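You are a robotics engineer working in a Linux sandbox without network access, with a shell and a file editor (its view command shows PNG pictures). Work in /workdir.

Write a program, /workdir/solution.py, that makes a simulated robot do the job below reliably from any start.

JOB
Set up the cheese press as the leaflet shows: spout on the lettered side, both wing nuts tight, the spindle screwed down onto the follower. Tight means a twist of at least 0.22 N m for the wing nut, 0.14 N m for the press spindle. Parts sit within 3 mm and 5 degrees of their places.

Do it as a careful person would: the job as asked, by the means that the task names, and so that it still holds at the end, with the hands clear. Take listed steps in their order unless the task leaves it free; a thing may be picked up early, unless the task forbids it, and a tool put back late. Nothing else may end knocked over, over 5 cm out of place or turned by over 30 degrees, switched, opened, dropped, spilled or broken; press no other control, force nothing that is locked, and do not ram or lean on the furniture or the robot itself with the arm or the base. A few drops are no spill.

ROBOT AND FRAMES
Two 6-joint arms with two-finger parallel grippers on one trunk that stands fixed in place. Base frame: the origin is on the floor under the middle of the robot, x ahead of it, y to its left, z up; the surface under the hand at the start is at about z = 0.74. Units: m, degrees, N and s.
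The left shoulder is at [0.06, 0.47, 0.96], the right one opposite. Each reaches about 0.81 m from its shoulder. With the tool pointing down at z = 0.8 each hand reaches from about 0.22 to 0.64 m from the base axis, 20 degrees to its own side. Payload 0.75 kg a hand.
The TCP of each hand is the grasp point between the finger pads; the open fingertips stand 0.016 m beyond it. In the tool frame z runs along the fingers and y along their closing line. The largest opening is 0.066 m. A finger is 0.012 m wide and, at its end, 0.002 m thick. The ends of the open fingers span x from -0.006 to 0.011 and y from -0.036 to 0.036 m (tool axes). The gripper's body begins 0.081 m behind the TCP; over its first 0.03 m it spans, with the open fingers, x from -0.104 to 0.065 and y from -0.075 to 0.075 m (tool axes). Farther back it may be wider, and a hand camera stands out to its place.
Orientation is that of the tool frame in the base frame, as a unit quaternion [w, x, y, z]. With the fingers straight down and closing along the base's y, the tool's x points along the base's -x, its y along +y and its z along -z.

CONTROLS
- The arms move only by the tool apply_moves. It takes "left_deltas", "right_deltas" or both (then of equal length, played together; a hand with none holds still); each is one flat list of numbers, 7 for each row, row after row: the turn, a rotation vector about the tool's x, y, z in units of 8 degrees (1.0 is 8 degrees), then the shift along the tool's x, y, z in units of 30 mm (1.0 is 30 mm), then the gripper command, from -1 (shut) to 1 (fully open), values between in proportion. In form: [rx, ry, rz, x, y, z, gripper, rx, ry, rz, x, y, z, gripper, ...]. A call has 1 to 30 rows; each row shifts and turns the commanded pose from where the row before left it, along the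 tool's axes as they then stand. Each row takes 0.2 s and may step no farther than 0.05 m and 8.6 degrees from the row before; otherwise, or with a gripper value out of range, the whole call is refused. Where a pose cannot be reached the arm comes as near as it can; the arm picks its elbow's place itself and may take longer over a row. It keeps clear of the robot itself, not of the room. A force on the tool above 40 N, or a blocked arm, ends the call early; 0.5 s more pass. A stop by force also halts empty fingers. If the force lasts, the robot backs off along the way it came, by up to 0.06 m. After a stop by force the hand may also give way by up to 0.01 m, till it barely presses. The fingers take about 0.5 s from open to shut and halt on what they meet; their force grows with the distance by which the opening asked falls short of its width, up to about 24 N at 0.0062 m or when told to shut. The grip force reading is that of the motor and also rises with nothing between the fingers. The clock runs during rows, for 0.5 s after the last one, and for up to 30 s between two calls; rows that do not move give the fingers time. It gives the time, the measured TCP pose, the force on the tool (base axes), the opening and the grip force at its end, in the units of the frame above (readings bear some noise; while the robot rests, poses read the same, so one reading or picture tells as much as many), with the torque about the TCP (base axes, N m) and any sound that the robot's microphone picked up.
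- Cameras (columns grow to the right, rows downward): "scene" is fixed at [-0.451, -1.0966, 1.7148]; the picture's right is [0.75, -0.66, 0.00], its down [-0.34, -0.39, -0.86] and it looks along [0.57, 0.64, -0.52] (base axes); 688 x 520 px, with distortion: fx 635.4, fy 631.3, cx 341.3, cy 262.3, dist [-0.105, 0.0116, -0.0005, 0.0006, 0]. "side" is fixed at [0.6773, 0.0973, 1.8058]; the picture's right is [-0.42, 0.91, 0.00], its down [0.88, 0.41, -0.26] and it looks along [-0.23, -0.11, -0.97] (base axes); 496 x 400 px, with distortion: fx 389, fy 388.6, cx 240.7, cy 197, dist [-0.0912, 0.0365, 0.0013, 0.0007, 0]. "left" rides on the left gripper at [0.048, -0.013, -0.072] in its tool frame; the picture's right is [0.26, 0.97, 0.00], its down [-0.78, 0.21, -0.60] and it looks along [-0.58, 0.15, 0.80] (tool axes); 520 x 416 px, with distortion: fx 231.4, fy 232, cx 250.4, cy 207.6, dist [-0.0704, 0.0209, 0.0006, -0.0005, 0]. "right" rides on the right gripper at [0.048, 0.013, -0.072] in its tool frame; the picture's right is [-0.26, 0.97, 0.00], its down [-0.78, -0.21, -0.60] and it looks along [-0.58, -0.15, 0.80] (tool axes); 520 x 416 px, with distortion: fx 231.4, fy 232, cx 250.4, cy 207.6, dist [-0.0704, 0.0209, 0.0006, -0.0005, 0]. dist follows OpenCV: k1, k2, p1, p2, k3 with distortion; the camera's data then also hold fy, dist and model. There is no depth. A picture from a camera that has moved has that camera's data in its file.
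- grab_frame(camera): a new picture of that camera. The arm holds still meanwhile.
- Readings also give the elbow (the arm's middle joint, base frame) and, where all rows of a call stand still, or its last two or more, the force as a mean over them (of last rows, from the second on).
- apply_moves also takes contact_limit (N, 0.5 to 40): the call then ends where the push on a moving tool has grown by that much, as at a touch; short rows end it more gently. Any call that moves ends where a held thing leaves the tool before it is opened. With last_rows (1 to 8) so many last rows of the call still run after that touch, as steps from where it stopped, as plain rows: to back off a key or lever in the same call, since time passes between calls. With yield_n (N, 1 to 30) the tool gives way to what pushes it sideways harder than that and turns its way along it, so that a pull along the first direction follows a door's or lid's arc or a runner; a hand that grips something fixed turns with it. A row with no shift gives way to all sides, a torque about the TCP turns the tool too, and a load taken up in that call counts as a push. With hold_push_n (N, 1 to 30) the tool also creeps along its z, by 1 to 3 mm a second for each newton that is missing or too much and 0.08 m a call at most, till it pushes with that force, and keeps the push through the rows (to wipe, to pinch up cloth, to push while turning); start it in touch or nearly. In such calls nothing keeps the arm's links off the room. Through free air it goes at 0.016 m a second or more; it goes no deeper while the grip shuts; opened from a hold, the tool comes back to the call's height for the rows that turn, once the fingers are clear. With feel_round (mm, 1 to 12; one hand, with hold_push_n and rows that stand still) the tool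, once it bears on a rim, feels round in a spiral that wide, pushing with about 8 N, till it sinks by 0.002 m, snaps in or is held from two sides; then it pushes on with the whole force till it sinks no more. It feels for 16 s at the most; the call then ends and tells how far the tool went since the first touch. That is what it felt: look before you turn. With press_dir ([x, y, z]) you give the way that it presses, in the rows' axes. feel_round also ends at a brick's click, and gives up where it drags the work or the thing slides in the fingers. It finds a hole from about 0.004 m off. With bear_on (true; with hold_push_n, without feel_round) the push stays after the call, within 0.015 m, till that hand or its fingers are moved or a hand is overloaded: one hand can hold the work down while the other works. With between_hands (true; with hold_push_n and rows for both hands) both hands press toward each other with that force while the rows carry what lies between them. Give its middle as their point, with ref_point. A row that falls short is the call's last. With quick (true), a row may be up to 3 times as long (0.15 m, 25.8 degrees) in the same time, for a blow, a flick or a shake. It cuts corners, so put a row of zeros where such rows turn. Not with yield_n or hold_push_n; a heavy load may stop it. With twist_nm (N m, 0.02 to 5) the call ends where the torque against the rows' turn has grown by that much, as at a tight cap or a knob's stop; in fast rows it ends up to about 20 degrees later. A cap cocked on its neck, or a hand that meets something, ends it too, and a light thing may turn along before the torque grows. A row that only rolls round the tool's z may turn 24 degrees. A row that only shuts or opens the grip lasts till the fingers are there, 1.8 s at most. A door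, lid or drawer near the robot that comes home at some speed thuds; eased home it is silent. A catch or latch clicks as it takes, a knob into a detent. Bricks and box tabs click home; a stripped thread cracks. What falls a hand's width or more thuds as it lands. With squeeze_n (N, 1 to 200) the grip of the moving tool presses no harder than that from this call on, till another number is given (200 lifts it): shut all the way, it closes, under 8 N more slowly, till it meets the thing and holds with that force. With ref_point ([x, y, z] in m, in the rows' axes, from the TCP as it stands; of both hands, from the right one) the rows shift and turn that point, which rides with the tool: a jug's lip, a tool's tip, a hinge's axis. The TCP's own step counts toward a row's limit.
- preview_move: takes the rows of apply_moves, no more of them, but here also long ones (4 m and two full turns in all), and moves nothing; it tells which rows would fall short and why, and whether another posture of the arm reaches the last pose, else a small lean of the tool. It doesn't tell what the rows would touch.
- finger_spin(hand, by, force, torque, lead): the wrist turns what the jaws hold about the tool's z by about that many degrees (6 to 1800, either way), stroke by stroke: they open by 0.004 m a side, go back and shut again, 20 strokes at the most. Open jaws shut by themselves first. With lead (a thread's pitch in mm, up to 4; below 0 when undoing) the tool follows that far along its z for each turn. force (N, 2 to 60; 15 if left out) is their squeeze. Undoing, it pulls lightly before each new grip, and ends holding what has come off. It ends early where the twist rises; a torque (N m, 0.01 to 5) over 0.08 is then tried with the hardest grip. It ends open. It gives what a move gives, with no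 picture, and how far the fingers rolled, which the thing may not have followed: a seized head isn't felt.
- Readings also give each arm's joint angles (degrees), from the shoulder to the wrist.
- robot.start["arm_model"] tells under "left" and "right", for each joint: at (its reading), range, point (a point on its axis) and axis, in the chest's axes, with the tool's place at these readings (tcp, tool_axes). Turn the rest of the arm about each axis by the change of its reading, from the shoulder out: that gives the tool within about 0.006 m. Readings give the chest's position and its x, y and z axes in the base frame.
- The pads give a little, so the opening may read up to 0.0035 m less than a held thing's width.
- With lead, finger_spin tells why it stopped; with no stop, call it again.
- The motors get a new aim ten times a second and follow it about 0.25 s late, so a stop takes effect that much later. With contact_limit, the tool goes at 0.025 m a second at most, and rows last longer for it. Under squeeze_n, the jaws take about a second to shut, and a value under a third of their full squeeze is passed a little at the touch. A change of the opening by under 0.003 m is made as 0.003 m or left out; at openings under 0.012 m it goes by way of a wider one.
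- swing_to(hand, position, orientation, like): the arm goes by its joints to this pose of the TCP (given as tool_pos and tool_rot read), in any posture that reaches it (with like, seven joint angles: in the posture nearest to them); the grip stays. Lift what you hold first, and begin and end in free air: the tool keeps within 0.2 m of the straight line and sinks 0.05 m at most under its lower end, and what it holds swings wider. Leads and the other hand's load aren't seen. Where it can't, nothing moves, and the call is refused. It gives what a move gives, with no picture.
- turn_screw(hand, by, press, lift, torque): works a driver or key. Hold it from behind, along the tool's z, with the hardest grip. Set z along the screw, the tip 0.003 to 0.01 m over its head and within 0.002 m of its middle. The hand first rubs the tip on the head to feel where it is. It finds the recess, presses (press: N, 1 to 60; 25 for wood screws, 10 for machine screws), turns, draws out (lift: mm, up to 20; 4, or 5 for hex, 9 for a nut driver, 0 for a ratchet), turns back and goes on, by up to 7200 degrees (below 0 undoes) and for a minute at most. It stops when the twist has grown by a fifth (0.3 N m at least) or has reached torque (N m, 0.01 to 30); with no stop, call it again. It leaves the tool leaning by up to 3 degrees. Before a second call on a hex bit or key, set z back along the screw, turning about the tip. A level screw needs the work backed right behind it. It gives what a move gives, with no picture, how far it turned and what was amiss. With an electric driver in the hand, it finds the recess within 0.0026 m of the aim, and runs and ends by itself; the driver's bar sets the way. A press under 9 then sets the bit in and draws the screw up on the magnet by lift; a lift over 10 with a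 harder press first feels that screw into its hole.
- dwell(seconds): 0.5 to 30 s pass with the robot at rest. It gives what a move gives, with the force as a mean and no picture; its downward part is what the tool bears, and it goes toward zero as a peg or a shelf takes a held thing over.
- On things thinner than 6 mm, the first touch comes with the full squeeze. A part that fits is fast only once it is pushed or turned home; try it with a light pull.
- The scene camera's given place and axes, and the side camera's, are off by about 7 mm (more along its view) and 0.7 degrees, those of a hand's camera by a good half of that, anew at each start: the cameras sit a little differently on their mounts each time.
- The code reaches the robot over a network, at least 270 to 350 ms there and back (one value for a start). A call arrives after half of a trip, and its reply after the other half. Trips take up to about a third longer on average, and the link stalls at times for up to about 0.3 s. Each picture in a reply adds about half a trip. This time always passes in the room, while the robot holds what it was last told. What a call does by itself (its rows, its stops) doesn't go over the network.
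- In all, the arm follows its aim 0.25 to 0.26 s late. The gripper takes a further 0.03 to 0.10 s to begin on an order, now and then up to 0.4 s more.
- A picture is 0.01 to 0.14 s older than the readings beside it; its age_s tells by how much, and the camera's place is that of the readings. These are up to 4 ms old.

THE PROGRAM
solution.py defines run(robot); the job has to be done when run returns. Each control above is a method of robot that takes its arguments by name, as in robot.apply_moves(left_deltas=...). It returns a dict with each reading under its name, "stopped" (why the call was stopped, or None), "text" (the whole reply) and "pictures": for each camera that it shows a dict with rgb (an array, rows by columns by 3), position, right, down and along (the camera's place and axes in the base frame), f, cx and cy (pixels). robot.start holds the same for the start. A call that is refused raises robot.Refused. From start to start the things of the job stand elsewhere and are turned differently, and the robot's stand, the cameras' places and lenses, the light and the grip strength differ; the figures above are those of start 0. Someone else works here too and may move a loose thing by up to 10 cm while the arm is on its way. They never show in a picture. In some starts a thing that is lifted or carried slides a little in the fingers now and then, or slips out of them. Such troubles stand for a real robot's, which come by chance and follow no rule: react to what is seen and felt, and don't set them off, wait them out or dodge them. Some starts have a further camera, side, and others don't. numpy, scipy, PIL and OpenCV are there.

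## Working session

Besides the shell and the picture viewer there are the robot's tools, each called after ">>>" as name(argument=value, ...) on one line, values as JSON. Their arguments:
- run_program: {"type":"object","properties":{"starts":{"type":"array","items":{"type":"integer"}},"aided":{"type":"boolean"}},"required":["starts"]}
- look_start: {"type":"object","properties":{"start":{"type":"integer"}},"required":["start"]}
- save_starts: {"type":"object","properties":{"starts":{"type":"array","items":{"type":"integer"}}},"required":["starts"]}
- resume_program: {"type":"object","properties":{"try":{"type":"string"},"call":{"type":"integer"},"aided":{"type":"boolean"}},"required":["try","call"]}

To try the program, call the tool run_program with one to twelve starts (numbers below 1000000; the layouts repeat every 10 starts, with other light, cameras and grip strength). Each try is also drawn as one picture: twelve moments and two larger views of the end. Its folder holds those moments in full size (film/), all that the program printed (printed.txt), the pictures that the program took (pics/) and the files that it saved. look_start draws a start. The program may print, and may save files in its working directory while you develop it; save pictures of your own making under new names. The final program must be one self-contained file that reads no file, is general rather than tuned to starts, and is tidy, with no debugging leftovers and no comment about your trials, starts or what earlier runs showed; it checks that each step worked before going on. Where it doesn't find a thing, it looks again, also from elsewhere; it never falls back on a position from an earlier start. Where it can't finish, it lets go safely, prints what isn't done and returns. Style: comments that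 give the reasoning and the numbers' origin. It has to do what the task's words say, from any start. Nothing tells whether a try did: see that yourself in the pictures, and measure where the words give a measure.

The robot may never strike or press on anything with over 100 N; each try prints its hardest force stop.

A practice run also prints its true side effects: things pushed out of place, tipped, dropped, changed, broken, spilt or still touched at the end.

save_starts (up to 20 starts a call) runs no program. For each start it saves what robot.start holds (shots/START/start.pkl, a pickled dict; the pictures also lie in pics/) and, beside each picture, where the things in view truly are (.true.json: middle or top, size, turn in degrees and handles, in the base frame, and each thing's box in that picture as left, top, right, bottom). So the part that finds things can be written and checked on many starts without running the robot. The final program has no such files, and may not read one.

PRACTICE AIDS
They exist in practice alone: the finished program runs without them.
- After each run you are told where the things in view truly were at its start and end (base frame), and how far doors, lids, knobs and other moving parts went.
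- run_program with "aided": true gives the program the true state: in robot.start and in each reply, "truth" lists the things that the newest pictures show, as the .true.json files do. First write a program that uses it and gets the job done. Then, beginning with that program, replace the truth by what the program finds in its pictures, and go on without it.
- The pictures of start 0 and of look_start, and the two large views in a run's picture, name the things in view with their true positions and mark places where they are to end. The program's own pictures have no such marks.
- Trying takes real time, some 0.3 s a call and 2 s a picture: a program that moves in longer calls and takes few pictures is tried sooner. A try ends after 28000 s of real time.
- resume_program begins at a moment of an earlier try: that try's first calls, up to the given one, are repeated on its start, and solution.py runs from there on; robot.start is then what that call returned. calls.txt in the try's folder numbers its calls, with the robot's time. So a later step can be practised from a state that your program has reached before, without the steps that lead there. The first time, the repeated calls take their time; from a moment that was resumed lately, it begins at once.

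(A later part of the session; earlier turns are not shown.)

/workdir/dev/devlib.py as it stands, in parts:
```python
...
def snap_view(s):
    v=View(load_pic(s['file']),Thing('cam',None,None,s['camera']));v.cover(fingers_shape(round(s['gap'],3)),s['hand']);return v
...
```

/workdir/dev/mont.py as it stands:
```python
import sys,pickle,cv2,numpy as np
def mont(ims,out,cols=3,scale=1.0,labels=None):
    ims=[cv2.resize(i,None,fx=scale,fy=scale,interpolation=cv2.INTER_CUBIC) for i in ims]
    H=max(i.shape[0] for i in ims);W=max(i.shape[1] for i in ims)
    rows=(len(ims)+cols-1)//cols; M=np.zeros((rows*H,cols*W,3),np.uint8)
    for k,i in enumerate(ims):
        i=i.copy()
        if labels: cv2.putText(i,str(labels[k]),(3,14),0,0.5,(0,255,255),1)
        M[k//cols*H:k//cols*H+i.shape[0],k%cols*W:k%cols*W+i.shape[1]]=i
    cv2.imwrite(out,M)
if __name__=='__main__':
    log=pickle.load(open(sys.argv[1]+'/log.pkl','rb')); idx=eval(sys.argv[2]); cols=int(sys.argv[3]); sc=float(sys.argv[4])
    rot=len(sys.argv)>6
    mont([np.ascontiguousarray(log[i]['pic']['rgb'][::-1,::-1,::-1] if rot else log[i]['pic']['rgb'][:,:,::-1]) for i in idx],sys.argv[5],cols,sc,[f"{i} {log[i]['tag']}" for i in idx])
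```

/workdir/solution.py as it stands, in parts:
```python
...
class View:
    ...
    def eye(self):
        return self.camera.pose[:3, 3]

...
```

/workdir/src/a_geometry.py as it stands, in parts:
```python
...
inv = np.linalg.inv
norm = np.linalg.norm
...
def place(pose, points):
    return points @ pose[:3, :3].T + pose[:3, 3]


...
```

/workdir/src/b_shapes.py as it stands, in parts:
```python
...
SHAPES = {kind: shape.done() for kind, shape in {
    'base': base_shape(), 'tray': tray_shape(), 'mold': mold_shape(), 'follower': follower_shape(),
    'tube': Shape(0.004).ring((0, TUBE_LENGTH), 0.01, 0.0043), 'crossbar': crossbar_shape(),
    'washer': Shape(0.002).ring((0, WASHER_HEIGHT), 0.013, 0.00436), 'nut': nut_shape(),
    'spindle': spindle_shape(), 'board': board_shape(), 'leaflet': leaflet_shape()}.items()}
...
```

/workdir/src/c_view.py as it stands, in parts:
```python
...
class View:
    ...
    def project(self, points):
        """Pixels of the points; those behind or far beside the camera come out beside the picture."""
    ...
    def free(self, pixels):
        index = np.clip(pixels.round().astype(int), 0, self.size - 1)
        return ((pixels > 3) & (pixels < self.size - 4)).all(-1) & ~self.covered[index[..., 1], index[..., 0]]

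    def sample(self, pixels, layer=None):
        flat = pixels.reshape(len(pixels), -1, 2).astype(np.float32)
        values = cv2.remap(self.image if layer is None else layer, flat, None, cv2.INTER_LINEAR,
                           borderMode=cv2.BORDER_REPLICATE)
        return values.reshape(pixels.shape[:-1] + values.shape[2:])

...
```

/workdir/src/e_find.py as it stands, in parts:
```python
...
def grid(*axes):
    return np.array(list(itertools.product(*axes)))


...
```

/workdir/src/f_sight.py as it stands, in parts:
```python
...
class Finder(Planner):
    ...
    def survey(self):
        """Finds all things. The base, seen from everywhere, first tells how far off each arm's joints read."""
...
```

```bash
cd /workdir; cat src/j_job.py dev/tail.py dev/e4.py dev/d3.py dev/d4.py dev/devlib.py dev/build.sh dev/draw.py
```

```text
# --------------------------------------------------------------------- the job

class Job(Worker):
    def fetch(self, hand, thing, grasps, seats, rise=HOVER):
        """Picks the thing up so that it can be put at one of the seats on the base; returns grasp and seat."""
        choice = self.choose(hand, thing, grasps, [self.base.pose @ seat for seat in seats], rise)
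        if choice is None:
            raise Trouble(f'no grasp for the {thing.name}')
        seat = inv(self.base.pose) @ choice[1]
        self.take(hand, thing, choice[0])
        hand.move(raised(hand.pose, HOVER))
        self.look(hand, thing)
        return choice[0], seat

    def lower(self, hand, goal, floor=0.0, step=0.006):
        """Brings the held thing down in stages till it is at the floor or rests on something; returns its height.

        In free air the reading of the upward force stays within 4 N; a stage that is not followed adds 6 N."""
        def height():
            return hand.pose[2, 3] - goal(0)[2, 3]

        least = np.inf
        while height() > floor + 0.0005:
            before = height()
            hand.move(goal(max(before - step, floor - 0.002)), 0.003, touching=True)
            least = min(least, hand.force[2], 2)
            say('  down', err(goal(0) @ hand.held.local, hand.held.pose), hand.force)
            if hand.force[2] > least + 5 and before - height() < step / 2 or hand.force[2] > least + 12:
                break
        return height()

    def set_in(self, hand, thing, grasps, seats, entry):
        """Lowers a part with a loose fit into its seat, whose mouth is so high."""
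        grasp, seat = self.fetch(hand, thing, grasps, seats, entry + 0.025)

        def goal(height):
            return raised(self.base.pose @ seat, height) @ inv(thing.local)

        self.travel(hand, goal(entry + 0.025))
        self.look(hand, thing)
        for _ in range(4):
            hand.settle(goal(entry + 0.01), 0.003)
            self.look(hand, thing)
            hand.settle(goal(entry + 0.005), 0.0012, thing.local[:3, 3], 4)
            say('above', err(self.base.pose @ seat, thing.pose))
            if self.lower(hand, goal, 0.004) < 0.0055:
                break
            hand.relax()
        self.look(hand, thing)
        for _ in range(5):
            hand.settle(goal(0.003), 0.001, thing.local[:3, 3], 3)
            self.lower(hand, goal, 0.0005)
            if norm((thing.pose - self.base.pose @ seat)[:2, 3]) < 0.001:
                break
        hand.relax()
        self.release(hand, grasp.opening, self.base)
        hand.grip(FULL_GAP)
        self.look(hand, thing)
        say('seated', thing.name, err(seat, thing.local))

    def free_spots(self, hand, poses, points, ignore):
        """Of these poses (heights and turns), shifted over the table near the hand, those with most room."""
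        near = cKDTree(np.vstack([points, ground_points([t for t in self.things if t is not ignore])]))
        spots = []
        for pose, x, y in itertools.product(poses, np.arange(0.26, 0.55, 0.03), np.arange(-0.62, 0.63, 0.03)):
            if 0.28 < norm([x, y] - SHOULDER[hand.side][:2]) < 0.48:
                outline = place(pose, ignore.shape.skin[::8])[:, :2] + [x, y]
                room = min(near.query(outline)[0].min(), outline[:, 0].min() - PLATFORM_EDGE, 0.68 - abs(outline[:, 1]).max())
                spots.append((min(room, 0.09) - 0.03 * norm([x, y] - ignore.pose[:2, 3]), shift(x, y, 0) @ pose))
        return [pose for _, pose in sorted(spots, key=lambda spot: -spot[0])[:12]]

    def put_aside(self, hand, thing, grasps, points):
        spots = self.free_spots(hand, [shift(0, 0, TABLE) @ yaw for yaw in YAWS[::2]], points, thing)
        grasp, spot = self.choose(hand, thing, grasps, spots)
        self.take(hand, thing, grasp)
        hand.move(raised(hand.pose, HOVER))
        self.travel(hand, raised(spot, HOVER) @ inv(thing.local))
        self.look(hand)
        hand.move(raised(spot, -0.003) @ inv(thing.local), 0.005, touching=True)
        hand.relax()
        self.release(hand, grasp.opening)
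        self.look(hand)

    def rods(self):
        return place(self.base.pose, np.outer(SIGNS, ROD_X * X))[:, :2]

    def base_at(self, rods):
        return shift(*rods.mean(0), self.base.local[2, 3]) @ turn(Z, heading(rods[1] - rods[0]))

    def pull(self, index, way, ignore=()):
        """The hand and its poses for pulling that rod along the way, or None.

        The rod creeps out of the pads as it turns between them, unless the pull is along their closing line."""
        base, start = self.base, self.base.local
        poses = [start] + [self.base_at(rods) for rods in way]
        hitch = np.array([SIGNS[index] * ROD_X, 0, 0.095])
        course = heading(way[-1, index] - way[0, index])
        turned = wrapped(heading(poses[-1][:2, 0]) - heading(start[:2, 0]))

        def crowding(hand, tools):
            room = np.inf
            for k in (0, 10, 5):
                base.local, angles = poses[k], hand.aim(tools[k])
                others = self.obstacles(hand, ignore, other_hand=False)
                room = min(room, 0 if angles is None else self.room_at(hand, angles, others, 0.05))
                if room < 0.003:
                    break
            base.local = start
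            return 2 * np.exp(-room / 0.01) if room > 0.003 else np.inf

        options = []
        for hand, azimuth, lean, swing in itertools.product(self.hands, AZIMUTHS, (35, 45, 55), range(-60, 61, 20)):
            azimuths = azimuth + np.linspace(0, swing, len(poses))
            if max(strain(hand.side, shift(place(poses[k], hitch)) @ pointing(azimuths[k], lean)) for k in (0, -1)) < np.inf:
                tools = [shift(place(pose, hitch)) @ pointing(a, lean) @ shift(0, 0, 0.004) for pose, a in zip(poses, azimuths)]
                creep = np.mean(np.cos(np.radians(azimuths - course)) ** 2) + abs(swing - turned) / 120
                options.append((max(strain(hand.side, tool) for tool in tools[::2]) + 0.6 * creep,
                                functools.partial(crowding, hand, tools), (hand, tools)))
        return cheapest(options)

    def drag(self, index, way):
        """Pulls the base by one rod, and follows it in the pictures till it is there or the rod is about to be lost."""
        base, (hand, tools) = self.base, self.pull(index, way)
        self.withdraw(self.other(hand))
        grasp = Grasp(inv(base.pose) @ tools[0], 0.0077, 0.05, 0)
        self.reach(hand, base, grasp)
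        hand.grip(0)
        stride = int(np.clip(0.04 / norm(twist_between(*tools[:2])[:3]), 1, 5))
        for tool in tools[stride:-1:stride] + tools[-1:] * 2:
            before = hand.pose
            stopped = hand.move(tool, touching=True)
            step = (hand.pose - before)[None, :2, 3]
            base.local = self.base_at(list(dragged(self.rods()[None], np.array([index]), [step / 5] * 5))[-1][0])
            self.belief.fade(base, 1, spread([80, 80, 0], [0, 0, 60]) * (norm(step) + 0.01) * (3 if stopped else 1))
            guess = base.pose
            self.look(hand, base)
            creep = norm(self.rods()[index] - (hand.pose @ shift(0, 0, -0.004))[:2, 3])
            say('drag', err(tool, hand.pose), 'corr', err(guess, base.pose), 'creep', round(creep * 1000, 1), hand.gap, hand.force)
            if stopped or abs(hand.gap - grasp.width) > 0.0015 or creep > 0.008:
                break
        hand.relax()
        hand.grip(FULL_GAP)
        self.belief.fade(base, 1, spread([2, 2, 0], [0, 0, 1]))
        hand.move(raised(hand.pose, HOVER) @ shift(0, 0, -0.03))
        self.look(hand, base)

    def bring_near(self, too_far):
        crossbar = self.named('crossbar')[0]
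        for _ in range(12):
            loose = [thing for thing in self.things if not thing.parent and thing not in (self.base, crossbar)]
            laden = any(thing.parent is self.base for thing in self.things)
            plan = plan_drags(self.rods(), ground_points(loose), too_far, laden, functools.partial(self.pull, ignore=[crossbar]))
            say('plan', [(int(k), way[-1].mean(0).round(3)) for k, way in plan])
            if not plan:
                return
            swept = np.vstack([way for _, way in plan])
            if base_room(swept, ground_points([crossbar]), False).min() < 0.02 or not self.pull(*plan[0]):
                self.withdraw(self.left)
                self.put_aside(self.right, crossbar, CROSSBAR_GRASPS, np.mgrid[0.2:0.5:0.02, -0.35:0.3:0.02].reshape(2, -1).T)
            self.drag(*plan[0])



# ===== dev hooks =====
import pickle,time,traceback,os,base64,zlib
np.set_printoptions(precision=4, suppress=True, linewidth=200)
LOG=[];TXT=open('dev.txt','w');T0=time.time()
def say(*a):
    print(f'[{len(LOG)}]',*a,file=TXT,flush=True)
class Logged:
    def __init__(s,robot): s.r=robot; s.start=robot.start; s.Refused=robot.Refused; s.truth={}; s.t=0
    def __getattr__(s,name):
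        f=getattr(s.r,name)
        def call(**k):
            r=f(**k); LOG.append((name,k,{a:b for a,b in r.items() if a!='pictures'})); s.t=r.get('t',s.t); s.last=r
            if r.get('stopped'): say('STOPPED',name,r['stopped'])
            return r
        return call
def dev_end():
    pickle.dump(LOG,open('log.pkl','wb'));pickle.dump(SNAPS,open('snaps.pkl','wb')); say('end',round(time.time()-T0),'s real', round(time.process_time()),'cpu')
import io
def save_state(job,name):
    ids={id(v):('shape',k) for k,v in SHAPES.items()};ids[id(GRIPPER)]=('g','GRIPPER')
    class Pk(pickle.Pickler):
        def persistent_id(s,o):
            if o is job.robot: return ('robot',0)
            if isinstance(o,type) and globals().get(o.__name__) is o: return ('g',o.__name__)
            if isinstance(o,View): return ('none',0)
            return ids.get(id(o))
    with open(name+'.state','wb') as f: Pk(f).dump(job)
    say('CHECKPOINT',name,'call',len(LOG))
def load_state(robot,path):
    class Un(pickle.Unpickler):
        def persistent_load(s,p): return robot if p[0]=='robot' else SHAPES[p[1]] if p[0]=='shape' else None if p[0]=='none' else globals()[p[1]]
    return Un(open(path,'rb')).load()
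NPIC=[0];SNAPS=[]
def snap(job,view): return dict(call=len(LOG),side=view.hand.side,camera=view.camera.pose.copy(),hand=view.hand.pose.copy(),gap=view.hand.gap,angles=view.angles.copy(),things=[(t.name,t.pose.copy(),t.parent and t.parent.name) for t in job.things],fits={job.things.index(t):q for t,q in getattr(view,'fits',{}).items() if t in job.things})
def shot(job,view,tag=''):
    NPIC[0]+=1;im=overlay(view,[(t.shape,t.pose) for t in job.things]);os.makedirs('o',exist_ok=True)
    cv2.putText(im,f'{NPIC[0]} c{len(LOG)} {view.hand.side} {tag}',(4,20),0,.7,(0,255,255),2);cv2.imwrite(f'o/{NPIC[0]:03d}.jpg',im)
    SNAPS.append(snap(job,view))
    say('look',NPIC[0],view.hand.side,tag,{t.name:round(float(q),2) for t,q in getattr(view,'fits',{}).items()})
def err(a,b):
    t=twist_between(a,b);return f'{(t[:3]*1000).round(1)} {np.degrees(t[3:]).round(1)}'
def seed(job,kinds):
    for t in job.robot.start['truth'] if not LOG else LOG[-1][2].get('truth') or []:
        k=KIND[t['name']];M=truth_pose(t)
        if k in kinds and not any(o.shape is SHAPES[k] and norm(o.pose[:2,3]-M[:2,3])<.03 for o in job.things):
            th=job.belief.put(Thing(k,SHAPES[k],None,M),spread([1,1,.3],[.1,.1,.7]));job.things.append(th)
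            if k in('nut','spindle'): th.fitted=False;th.shape=SHAPES[k]
SURVEY=[(.27,.36,1.04,0,0,0),(.28,.1,1.04,0,0,0),(.43,.06,1.04,-20,15,20),(.46,.3,1.02,0,10,0),(.55,.48,1.0,-80,20,0),(.64,.3,1.02,-20,20,50),(.38,.42,1.0,-60,25,0)]
class Dev(Job):
    def look(s,hand,*a):
        v=Job.look(s,hand,*a);shot(s,v);return v
    def take(s,hand,thing,grasp):
        say('TAKE',thing.name,hand.side,'lean',round(angle_between((thing.pose@grasp.local)[:3,2],-Z)),hand.aim(thing.pose@grasp.local))
        Job.take(s,hand,thing,grasp);say('took',hand.gap,err(inv(grasp.local),thing.local))
def dev_survey(J):
    seed(J,SHAPES)
    for hand in J.hands: hand.follow(subdivided([hand.angles,rest_angles(hand.side)],hand.side))
    for hand,s in((J.right,-1),(J.left,1)):
        for x,y,z,az,lean,roll in SURVEY[1:4]:
            J.travel(hand,shift(x,s*y,z)@pointing(s*az,lean,s*roll));J.look(hand);seed(J,SHAPES)
        if hand is J.right: J.withdraw(hand)
def run(robot):
    robot=Logged(robot);J=Dev(robot)
    try:
        dev_survey(J);N={t.name:t for t in J.things}
        J.bring_near(too_far_from_left)
        save_state(J,'nearleft')
        J.withdraw(J.right)
        J.set_in(J.left,N['tray'],TRAY_GRASPS,[shift(0,0,BASE_TOP)],.013)
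        save_state(J,'tray')
        J.set_in(J.left,N['mold'],MOLD_GRASPS,[shift(0,0,.0385)@y for y in YAWS],.017)
        save_state(J,'mold')
        J.set_in(J.left,N['follower'],FOLLOWER_GRASPS,[shift(0,0,.097)@y for y in YAWS],.0265)
        save_state(J,'filled')
        J.bring_near(too_far_from_right)
        J.withdraw(J.left)
        save_state(J,'near')
    except Exception: say(traceback.format_exc())
    dev_end()
from devlib import *
class F(Finder):
    def tour(s,hand,scatter=0):
        if scatter: return
        for f in run_pics(s.run):
            if hand.side in f:
                pic=load_pic(f);hand.moved_to(joint_angles(hand.side,camera_pose(pic)@inv(hand.mount)));v=hand.picture(pic);s.V.append(v);yield v
for st in eval(sys.argv[1]):
    r=FakeRobot();r.start=pickle.load(open(f'/workdir/shots/{st}/start.pkl','rb'));J=F(r);J.run=f'007_start{st}';J.V=[];t0=time.time()
    try: J.survey()
    except Trouble as e: print(e)
    TT=run_truth(J.run);out=[]
    for t in J.things:
        c=min([x for x in TT if KIND[x['name']]==t.name],key=lambda x:norm(np.array(x['centre'])-t.pose[:3,3]))
        if t.name in('nut','spindle'): out.append(f"{t.name[:3]} {norm(place(t.pose,t.shape.middle)-c['centre'])*1000:.0f} t{angle_between(t.pose[:3,2],Z):.0f}/{c['tilt']}")
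        else:
            e=twist_between(truth_pose(c),t.pose);y=wrapped(heading(t.pose[:3,0])-c['yaw'],{'base':180,'crossbar':180,'tray':360,'board':360,'leaflet':360}.get(t.name,.01))
            out.append(f"{t.name[:3]} {norm(e[:3])*1000:.0f}"+(f'/{y:.0f}' if abs(y)>.5 else ''))
    print(st,round(time.time()-t0),'s',', '.join(out),flush=True)
from devlib import *
ALL=pickle.load(open('/workdir/dev/survey.pkl','rb'));rng=np.random.default_rng(0);kind=sys.argv[1]
for st in eval(sys.argv[2]):
    for vi,s in enumerate(ALL[st][:7]):
        v=snap_view(s);v.camera.table=np.array([-.23,-.19,4.82]);known=[Thing(n,SHAPES[n],None,M) for n,M,_ in s['things'] if n!=kind]
        S=Search(v,kind,known,rng);out=[]
        for t in s['truth']:
            if KIND[t['name']]==kind:
                uv=v.project(np.array([t['centre']]))
                if v.free(uv).all(): out.append(f"true d{norm(v.eye-t['centre']):.2f} col {v.sample(v.project(np.array([t['centre']])+[.008,0,0])[None],v.colours())[0,0].round(2)}")
        for M in S.candidates()[:3]:
            f=v.fit(S.shape,M,np.diag(resting_slack(kind)**2),[(t.shape,t.pose) for t in known]);e=min(norm(place(M,S.shape.middle)-t['centre']) for t in s['truth'] if KIND[t['name']]==kind)
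            out.append(f"[e{e*1000:.0f} q{f.quality:.2f} n{f.points} c{S.colour_scores(M[None])[0]:.2f}]")
        print(st,vi,*out)
import sys,pickle,time,glob,json,os
sys.path.insert(0,'/workdir/dev')
for _f in sorted(glob.glob('/workdir/src/*.py')): exec(compile(open(_f).read(),_f,'exec'))
exec(open('/workdir/dev/draw.py').read())
from mont import mont
np.set_printoptions(precision=4, suppress=True, linewidth=200)
def load_pic(png):
    d=json.load(open(png[:-4]+'.json')); d['rgb']=np.ascontiguousarray(cv2.imread(png)[:,:,::-1]); return d
def run_pics(run): return [f for f in sorted(glob.glob(f'/workdir/runs/{run}/pics/*.png'),key=lambda f:int(os.path.basename(f).split('_')[0])) if not os.path.basename(f).startswith('000')]
def rpose(r,h):
    M=shift(r[h+'_tool_pos']);M[:3,:3]=Rotation.from_quat(np.roll(r[h+'_tool_rot'],-1)).as_matrix();return M
def after_rows(M,d):
    out=[]
    for row in np.reshape(d,(-1,7)):
        M=M@nudged(np.eye(4),np.r_[row[3:6]*.03,np.radians(row[:3]*8)]);out.append(M)
    return out
class FakeRobot: pass
def run_truth(run):
    L=pickle.load(open(f'/workdir/runs/{run}/log.pkl','rb'));T={}
    for n,k,r in L:
        for t in r.get('truth') or []: T.setdefault((t['name'],tuple(np.round(t['centre'],2))),t)
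    return list(T.values())
def snaps(run):
    run=os.path.basename(glob.glob(f'/workdir/runs/{run}*')[0]);S=pickle.load(open(f'/workdir/runs/{run}/snaps.pkl','rb'))
    for s,f in zip(S,run_pics(run)): s['file']=f
    return S
def snap_view(s):
    v=View(load_pic(s['file']),Thing('cam',None,None,s['camera']));v.cover(fingers_shape(round(s['gap'],3)),s['hand']);return v
def fit_shape(make,par,free,data,prior=spread(2,2),rounds=(4,3,3,2,2,1.5,1.5),psig=.002):
    """data: list of [view,pose,blockers]; refines the poses in place and returns the parameters"""
    par=dict(par)
    for reach in rounds:
        sh=make(**par).done();alt=[make(**{**par,k:par[k]+1e-6}).done() for k in free];n=len(free);H=np.eye(n)/psig**2;g=np.zeros(n);keep=[];Q=[]
        for d in data:
            v,M,bl=d[:3];eye=place(inv(M),v.eye);L=sh.rounded(*sh.outline(eye),eye);P,uv,nr=v.outline(sh,M,bl)
            if len(P)<10: continue
            idx=cKDTree(place(M,L)).query(P)[1];A=[]
            for a in alt:
                La=a.rounded(*a.outline(eye),eye);A.append(((v.project(place(M,La[idx]))-uv)*nr).sum(1)*1e6 if len(La)==len(L) else np.zeros(len(P)))
            A=np.array(A).T.reshape(len(P),n);B=np.einsum('ni,nij->nj',nr,v.flow(P,M[:3,3]));o,c=v.nearest_edges(uv,nr,reach)
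            w=np.clip(c/.1,0,1)*(c>.03)/(1+(o/(.3*reach))**2)**2;Hb=np.linalg.inv(B.T@(B*w[:,None])+np.diag(1/prior**2));C=B.T@(A*w[:,None]);gb=B.T@(w*o)
            H+=A.T@(A*w[:,None])-C.T@Hb@C;g+=A.T@(w*o)-C.T@Hb@gb;keep.append((d,Hb,C,gb));Q.append(np.mean((abs(o)<1)&(c>.03)))
        st=np.linalg.solve(H,g) if n else np.zeros(0)
        for k,x in zip(free,st): par[k]+=x
        for d,Hb,C,gb in keep: d[1]=nudged(d[1],Hb@(gb-C@st))
    print({k:round(float(par[k]),5) for k in free},'sd',np.sqrt(np.diag(np.linalg.inv(H))).round(5),'Q',np.round(Q,2));return par
def show(data,sh,out,cols=3,s=3,size=(600,460)):
    ims=[]
    for d in data:
        v,M,bl=d[:3];im=cv2.resize(np.clip(v.image[:,:,::-1]*1.3,0,255).astype(np.uint8),None,fx=s,fy=s,interpolation=cv2.INTER_CUBIC);P,uv,nr=v.outline(sh,M,bl)
        if not len(P): continue
        o,c=v.nearest_edges(uv,nr,2)
        for p,ok in zip(uv,(abs(o)<1)&(c>.03)): cv2.circle(im,tuple(((p+.5)*s*16-8).round().astype(int)),20,(0,255,0) if ok else (0,0,255),-1,cv2.LINE_AA,4)
        ims.append(cv2.getRectSubPix(im,size,tuple(np.clip(np.median(uv,0)*s,np.array(size)/2,np.array(im.shape[1::-1])-np.array(size)/2))))
    mont(ims,out,cols)
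def gather(kind,runs,make,every=1,minq=.5,minp=40,test=lambda s,t:True):
    data=[]
    for run in runs:
        for s in snaps(run)[::every]:
            for i,t in enumerate(s['things']):
                if t[0]==kind and s['fits'].get(i,0)>minq and test(s,t):
                    v=snap_view(s);bl=[(SHAPES[o[0]],o[1]) for o in s['things'] if o is not t]
                    f=v.fit(make().done(),t[1],np.diag(spread(1,1)**2),bl);v.maps={}
                    if f.points>minp and f.quality>minq: data.append([v,nudged(t[1],f.twist),bl])
    return data
def defaults(make): return dict(zip(make.__code__.co_varnames,make.__defaults__))
#!/bin/sh
# usage: build.sh [experiment file]  -> dev solution.py
cd /workdir; cat src/*.py dev/draw.py dev/tail.py "$@" > solution.py; python3 -m py_compile solution.py
def overlay(view,bodies,s=2,gain=1.2):
    im=cv2.resize(np.clip(view.image[:,:,::-1]*gain,0,255).astype(np.uint8),None,fx=s,fy=s,interpolation=cv2.INTER_CUBIC)
    for k,(m,M) in enumerate(bodies):
        P,uv,n=view.outline(m,M,[b for j,b in enumerate(bodies) if j!=k])
        for p in uv: cv2.circle(im,tuple(((p+.5)*s*16-8).round().astype(int)),12,(255,0,255),-1,cv2.LINE_AA,4)
    m=cv2.resize(view.covered.astype(np.uint8),None,fx=s,fy=s,interpolation=0)
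    im[cv2.morphologyEx(m,cv2.MORPH_GRADIENT,np.ones((2,2)))>0]=(0,0,160)
    return im
KIND={'cheese press base':'base','whey tray':'tray','cheese mold':'mold','wooden follower':'follower','crossbar':'crossbar','pillar tube':'tube','press washer':'washer','wing nut':'nut','press spindle':'spindle','press parts board':'board','cheese press leaflet':'leaflet'}
def truth_pose(t):
    M=shift(t['centre'][0],t['centre'][1],t['foot_top_z'][0])@turn(Z,t['yaw'])
    return M@shift(0,.0215,0) if 'tray' in t['name'] else M@shift(0,-.0965,0) if 'leaflet' in t['name'] else M
```

```bash
cd /workdir/dev; python3 -c "import pyflakes" ; python3 -c "import pylint"; (python3 d3.py "range(5)" > /tmp/d3a.txt 2>&1 &  python3 d3.py "range(5,10)" > /tmp/d3b.txt 2>&1; wait); cat /tmp/d3a.txt /tmp/d3b.txt
```

```text
0 48 s bas 8/1, boa 6, lea 6, mol 9, tra 8, cro 7/1, fol 8, tub 6, tub 6, was 6, was 6, nut 6 t101/90, nut 5 t90/90, spi 14 t93/90
1 48 s bas 3, boa 2, lea 3, mol 3, tra 3, cro 2, fol 4, tub 3, tub 3, was 2, was 2, nut 3 t91/90, nut 3 t89/90, spi 3 t89/90
did not find: spindle
2 48 s bas 1/1, boa 2, lea 2/1, mol 3, tra 2, cro 0/1, fol 2, tub 2, tub 2, was 2, was 1, nut 4 t91/90, nut 1 t86/90
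3 51 s bas 5/-1, boa 5, lea 4, mol 5, tra 4/-1, cro 4, fol 8, tub 6, tub 6, was 5, was 5, nut 4 t106/90, nut 4 t91/90, spi 7 t73/74
4 47 s bas 4/1, boa 5/1, lea 6/2, mol 5, tra 5/1, cro 2/1, fol 5, tub 5, tub 6, was 4, was 4, nut 7 t89/90, nut 4 t88/90, spi 7 t89/90
5 50 s bas 3, boa 3, lea 3, mol 3, tra 2, cro 4, fol 2, tub 4, tub 4, was 3, was 4, nut 3 t80/90, nut 3 t92/90, spi 5 t88/90
6 45 s bas 3, boa 4/1, lea 5/1, mol 3, tra 3, cro 3, fol 3, tub 4, tub 4, was 4, was 5, nut 4 t90/90, nut 6 t87/90, spi 4 t74/74
7 48 s bas 0, boa 1, lea 2, mol 1, tra 0, cro 1, fol 1, tub 1, tub 1, was 1, was 1, nut 4 t85/90, nut 1 t88/90, spi 3 t89/90
8 50 s bas 3, boa 3, lea 3, mol 2, tra 2, cro 2, fol 2, tub 3, tub 2, was 2, was 2, nut 4 t91/90, nut 3 t90/90, spi 3 t91/90
9 47 s bas 4, boa 4, lea 5, mol 4, tra 4, cro 3, fol 4, tub 4, tub 3, was 4, was 4, nut 4 t91/90, nut 4 t125/126, spi 4 t75/74Traceback (most recent call last):
  File "<string>", line 1, in <module>
    import pyflakes
ModuleNotFoundError: No module named 'pyflakes'
Traceback (most recent call last):
  File "<string>", line 1, in <module>
    import pylint
ModuleNotFoundError: No module named 'pylint'
```

```bash
cd /workdir/dev; cat > l1.py <<'E'
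from devlib import *
ALL=pickle.load(open('/workdir/dev/survey.pkl','rb'));ims=[]
for st in range(10):
    out=[]
    for vi,s in enumerate(ALL[st]):
        v=snap_view(s);M=[m for n,m,_ in s['things'] if n=='base'][0];bl=[(SHAPES[n],m) for n,m,_ in s['things'] if n!='base']
        for flip in (0,1):
            P=M@(HALF_TURN if flip else np.eye(4))
            pts=place(P,grid(np.arange(-.12,.1201,.001),[-.0801],np.arange(.035,.005,-.001))).reshape(241,-1,3)
            uv=v.project(pts);eye=place(inv(P),v.eye)-[-.07,-.08,.02]
            size=-eye[1]/norm(eye)*v.focal[0]/norm(eye)/1000
            if size>.15 and v.free(uv[:100]).mean()>.9:
                im=v.sample(uv.swapaxes(0,1))[:,:,::-1]
                im=cv2.resize(np.clip(im*1.2,0,255).astype(np.uint8),None,fx=1.5,fy=1.5);cv2.putText(im,f'{st} {vi} f{flip} {size:.2f}',(220,14),0,.45,(0,0,255),1);ims.append(im)
print(len(ims));mont(ims[:90],'/workdir/v/l.png',4)
E
python3 l1.py
```

```text
31
```

View /workdir/v/l.png

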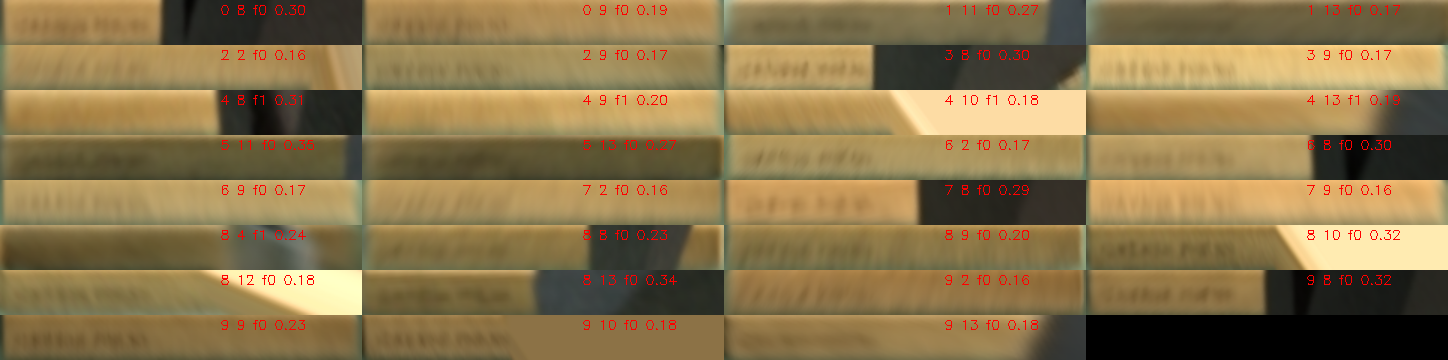

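```bash
cd /workdir/dev; python3 - <<'E'
from devlib import *
for st in range(20):
    s=pickle.load(open(f'/workdir/shots/{st}/start.pkl','rb'));print(st,s['left_tool_pos'],s['right_tool_pos'],list(s['pictures']))
print(s.keys())
E
sed -n 1,60p calls.py; cat tr.py om.py mont.py
```

```text
0 [0.2745, 0.0894, 1.0609] [0.4079, -0.1908, 0.9643] ['scene', 'right', 'left', 'side']
1 [0.3388, 0.0984, 1.0046] [0.385, -0.2435, 1.0228] ['scene', 'right', 'left', 'side']
2 [0.3449, 0.0724, 1.0219] [0.3212, -0.1444, 1.0099] ['scene', 'right', 'left', 'side']
3 [0.3298, 0.1257, 0.9918] [0.3155, -0.7256, 0.9793] ['scene', 'right', 'left', 'side']
4 [0.2617, 0.1243, 1.0918] [0.3272, -0.1313, 1.0455] ['scene', 'right', 'left', 'side']
5 [0.263, 0.1206, 1.0918] [0.3307, -0.1222, 1.0047] ['scene', 'right', 'left', 'side']
6 [0.2689, 0.1057, 1.0691] [0.3697, -0.193, 1.0031] ['scene', 'right', 'left', 'side']
7 [0.338, 0.1007, 1.0447] [0.3055, -0.1774, 1.0794] ['scene', 'right', 'left', 'side']
8 [0.4018, 0.109, 0.9644] [0.3043, -0.1791, 1.0937] ['scene', 'right', 'left', 'side']
9 [0.3466, 0.0621, 1.0125] [0.3417, -0.2403, 1.0646] ['scene', 'right', 'left', 'side']
10 [0.3322, 0.1175, 0.9946] [0.3691, -0.194, 1.0257] ['scene', 'right', 'left', 'side']
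11 [0.3994, 0.1183, 0.9646] [0.3114, -0.1665, 1.0542] ['scene', 'right', 'left', 'side']
12 [0.3367, 0.105, 1.0362] [0.2634, -0.116, 1.068] ['scene', 'right', 'left', 'side']
13 [0.2661, 0.1137, 1.0761] [0.4064, -0.215, 1.0083] ['scene', 'right', 'left', 'side']
14 [0.3215, 0.1468, 1.0468] [0.3723, -0.1876, 1.0128] ['scene', 'right', 'left', 'side']
15 [0.3274, 0.1312, 0.997] [0.3844, -0.1606, 0.9652] ['scene', 'right', 'left', 'side']
16 [0.3866, 0.155, 0.9643] [0.3671, -0.1983, 1.0122] ['scene', 'right', 'left', 'side']
17 [0.2667, 0.112, 1.0686] [0.3123, -0.1648, 1.0803] ['scene', 'right', 'left', 'side']
18 [0.3373, 0.1038, 1.0226] [0.413, -0.2907, 1.0637] ['scene', 'right', 'left', 'side']
19 [0.3435, 0.0791, 1.0368] [0.3762, -0.1794, 1.0014] ['scene', 'right', 'left', 'side']
dict_keys(['stopped', 'text', 't', 'left_tool_pos', 'left_tool_rot', 'left_wrist_force', 'left_ft_torque', 'left_finger_gap', 'left_finger_force', 'left_joint angles', 'left_elbow', 'right_tool_pos', 'right_tool_rot', 'right_wrist_force', 'right_ft_torque', 'right_finger_gap', 'right_finger_force', 'right_joint angles', 'right_elbow', 'chest position', 'chest axes', 'pictures', 'arm_model'])
from devlib import *
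run=glob.glob(f'/workdir/runs/{sys.argv[1]}*')[0];L=pickle.load(open(run+'/log.pkl','rb'));a,b=int(sys.argv[2]),int(sys.argv[3]);last={}
for i,(n,k,r) in enumerate(L[:b]):
    h='left' if 'left_deltas' in k or k.get('hand')=='left' else 'right'
    if n=='grab_frame':
        if i>=a: print(i+1,'pic',k['camera'])
        continue
    M=rpose(r,h)
    if i>=a and h in last:
        q=joint_angles(h,M);q0=joint_angles(h,last[h]);s=''
        if n=='apply_moves':
            W=after_rows(last[h],k[h+'_deltas']);s=f"rows {len(W)} cmd {(twist_between(last[h],W[-1])[:3]*1000).round(1)} peak {max([(twist_between(last[h],w)[:3]*1000).round(1) for w in W],key=norm)}"
        t=twist_between(last[h],M)
        print(i+1,n[:5],h[0],s,'moved',(t[:3]*1000).round(1),np.degrees(t[3:]).round(1),'F',r[h+'_wrist_force'],'Tz',r[h+'_ft_torque'][2],'gap',r[h+'_finger_gap'],{x:y for x,y in k.items() if 'deltas' not in x and x!='squeeze_n'} or '',(r['stopped'] or '')[:40])
    for h in('left','right'): last[h]=rpose(r,h)
from devlib import *
# tr.py run a b [kinds]: estimate against truth for each look
run=os.path.basename(glob.glob(f'/workdir/runs/{sys.argv[1]}*')[0]);L=pickle.load(open(f'/workdir/runs/{run}/log.pkl','rb'));S=pickle.load(open(f'/workdir/runs/{run}/snaps.pkl','rb'));a,b=int(sys.argv[2]),int(sys.argv[3]);kinds=sys.argv[4].split(',')
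for k,s in enumerate(S):
    if a<=s['call']<=b:
        T=L[s['call']-1][2].get('truth') or []
        for i,(n,M,par) in enumerate(s['things']):
            if n in kinds:
                c=[t for t in T if KIND[t['name']]==n]
                if not c: continue
                t=min(c,key=lambda t:norm(np.array(t['centre'])-M[:3,3]));e=twist_between(truth_pose(t),M)
                print(k+1,'c',s['call'],s['side'][0],n,par,'q',round(s['fits'].get(i,-1),2),'true',t['centre'],t['foot_top_z'],t['yaw'],t['tilt'],'err',(e[:3]*1000).round(1),np.degrees(e[3:]).round(1))
import sys,cv2,glob
sys.path.insert(0,'/workdir/dev')
from mont import mont
# om.py run "idx list" cols scale
run=glob.glob(f'/workdir/runs/{sys.argv[1]}*')[0];idx=eval(sys.argv[2]);fs=sorted(glob.glob(run+'/o/*.jpg'))
mont([cv2.imread(fs[i-1] if i>0 else fs[i]) for i in idx],'/workdir/v/o.png',int(sys.argv[3]),float(sys.argv[4]))
import sys,pickle,cv2,numpy as np
def mont(ims,out,cols=3,scale=1.0,labels=None):
    ims=[cv2.resize(i,None,fx=scale,fy=scale,interpolation=cv2.INTER_CUBIC) for i in ims]
    H=max(i.shape[0] for i in ims);W=max(i.shape[1] for i in ims)
    rows=(len(ims)+cols-1)//cols; M=np.zeros((rows*H,cols*W,3),np.uint8)
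    for k,i in enumerate(ims):
        i=i.copy()
        if labels: cv2.putText(i,str(labels[k]),(3,14),0,0.5,(0,255,255),1)
        M[k//cols*H:k//cols*H+i.shape[0],k%cols*W:k%cols*W+i.shape[1]]=i
    cv2.imwrite(out,M)
if __name__=='__main__':
    log=pickle.load(open(sys.argv[1]+'/log.pkl','rb')); idx=eval(sys.argv[2]); cols=int(sys.argv[3]); sc=float(sys.argv[4])
    rot=len(sys.argv)>6
    mont([np.ascontiguousarray(log[i]['pic']['rgb'][::-1,::-1,::-1] if rot else log[i]['pic']['rgb'][:,:,::-1]) for i in idx],sys.argv[5],cols,sc,[f"{i} {log[i]['tag']}" for i in idx])
```

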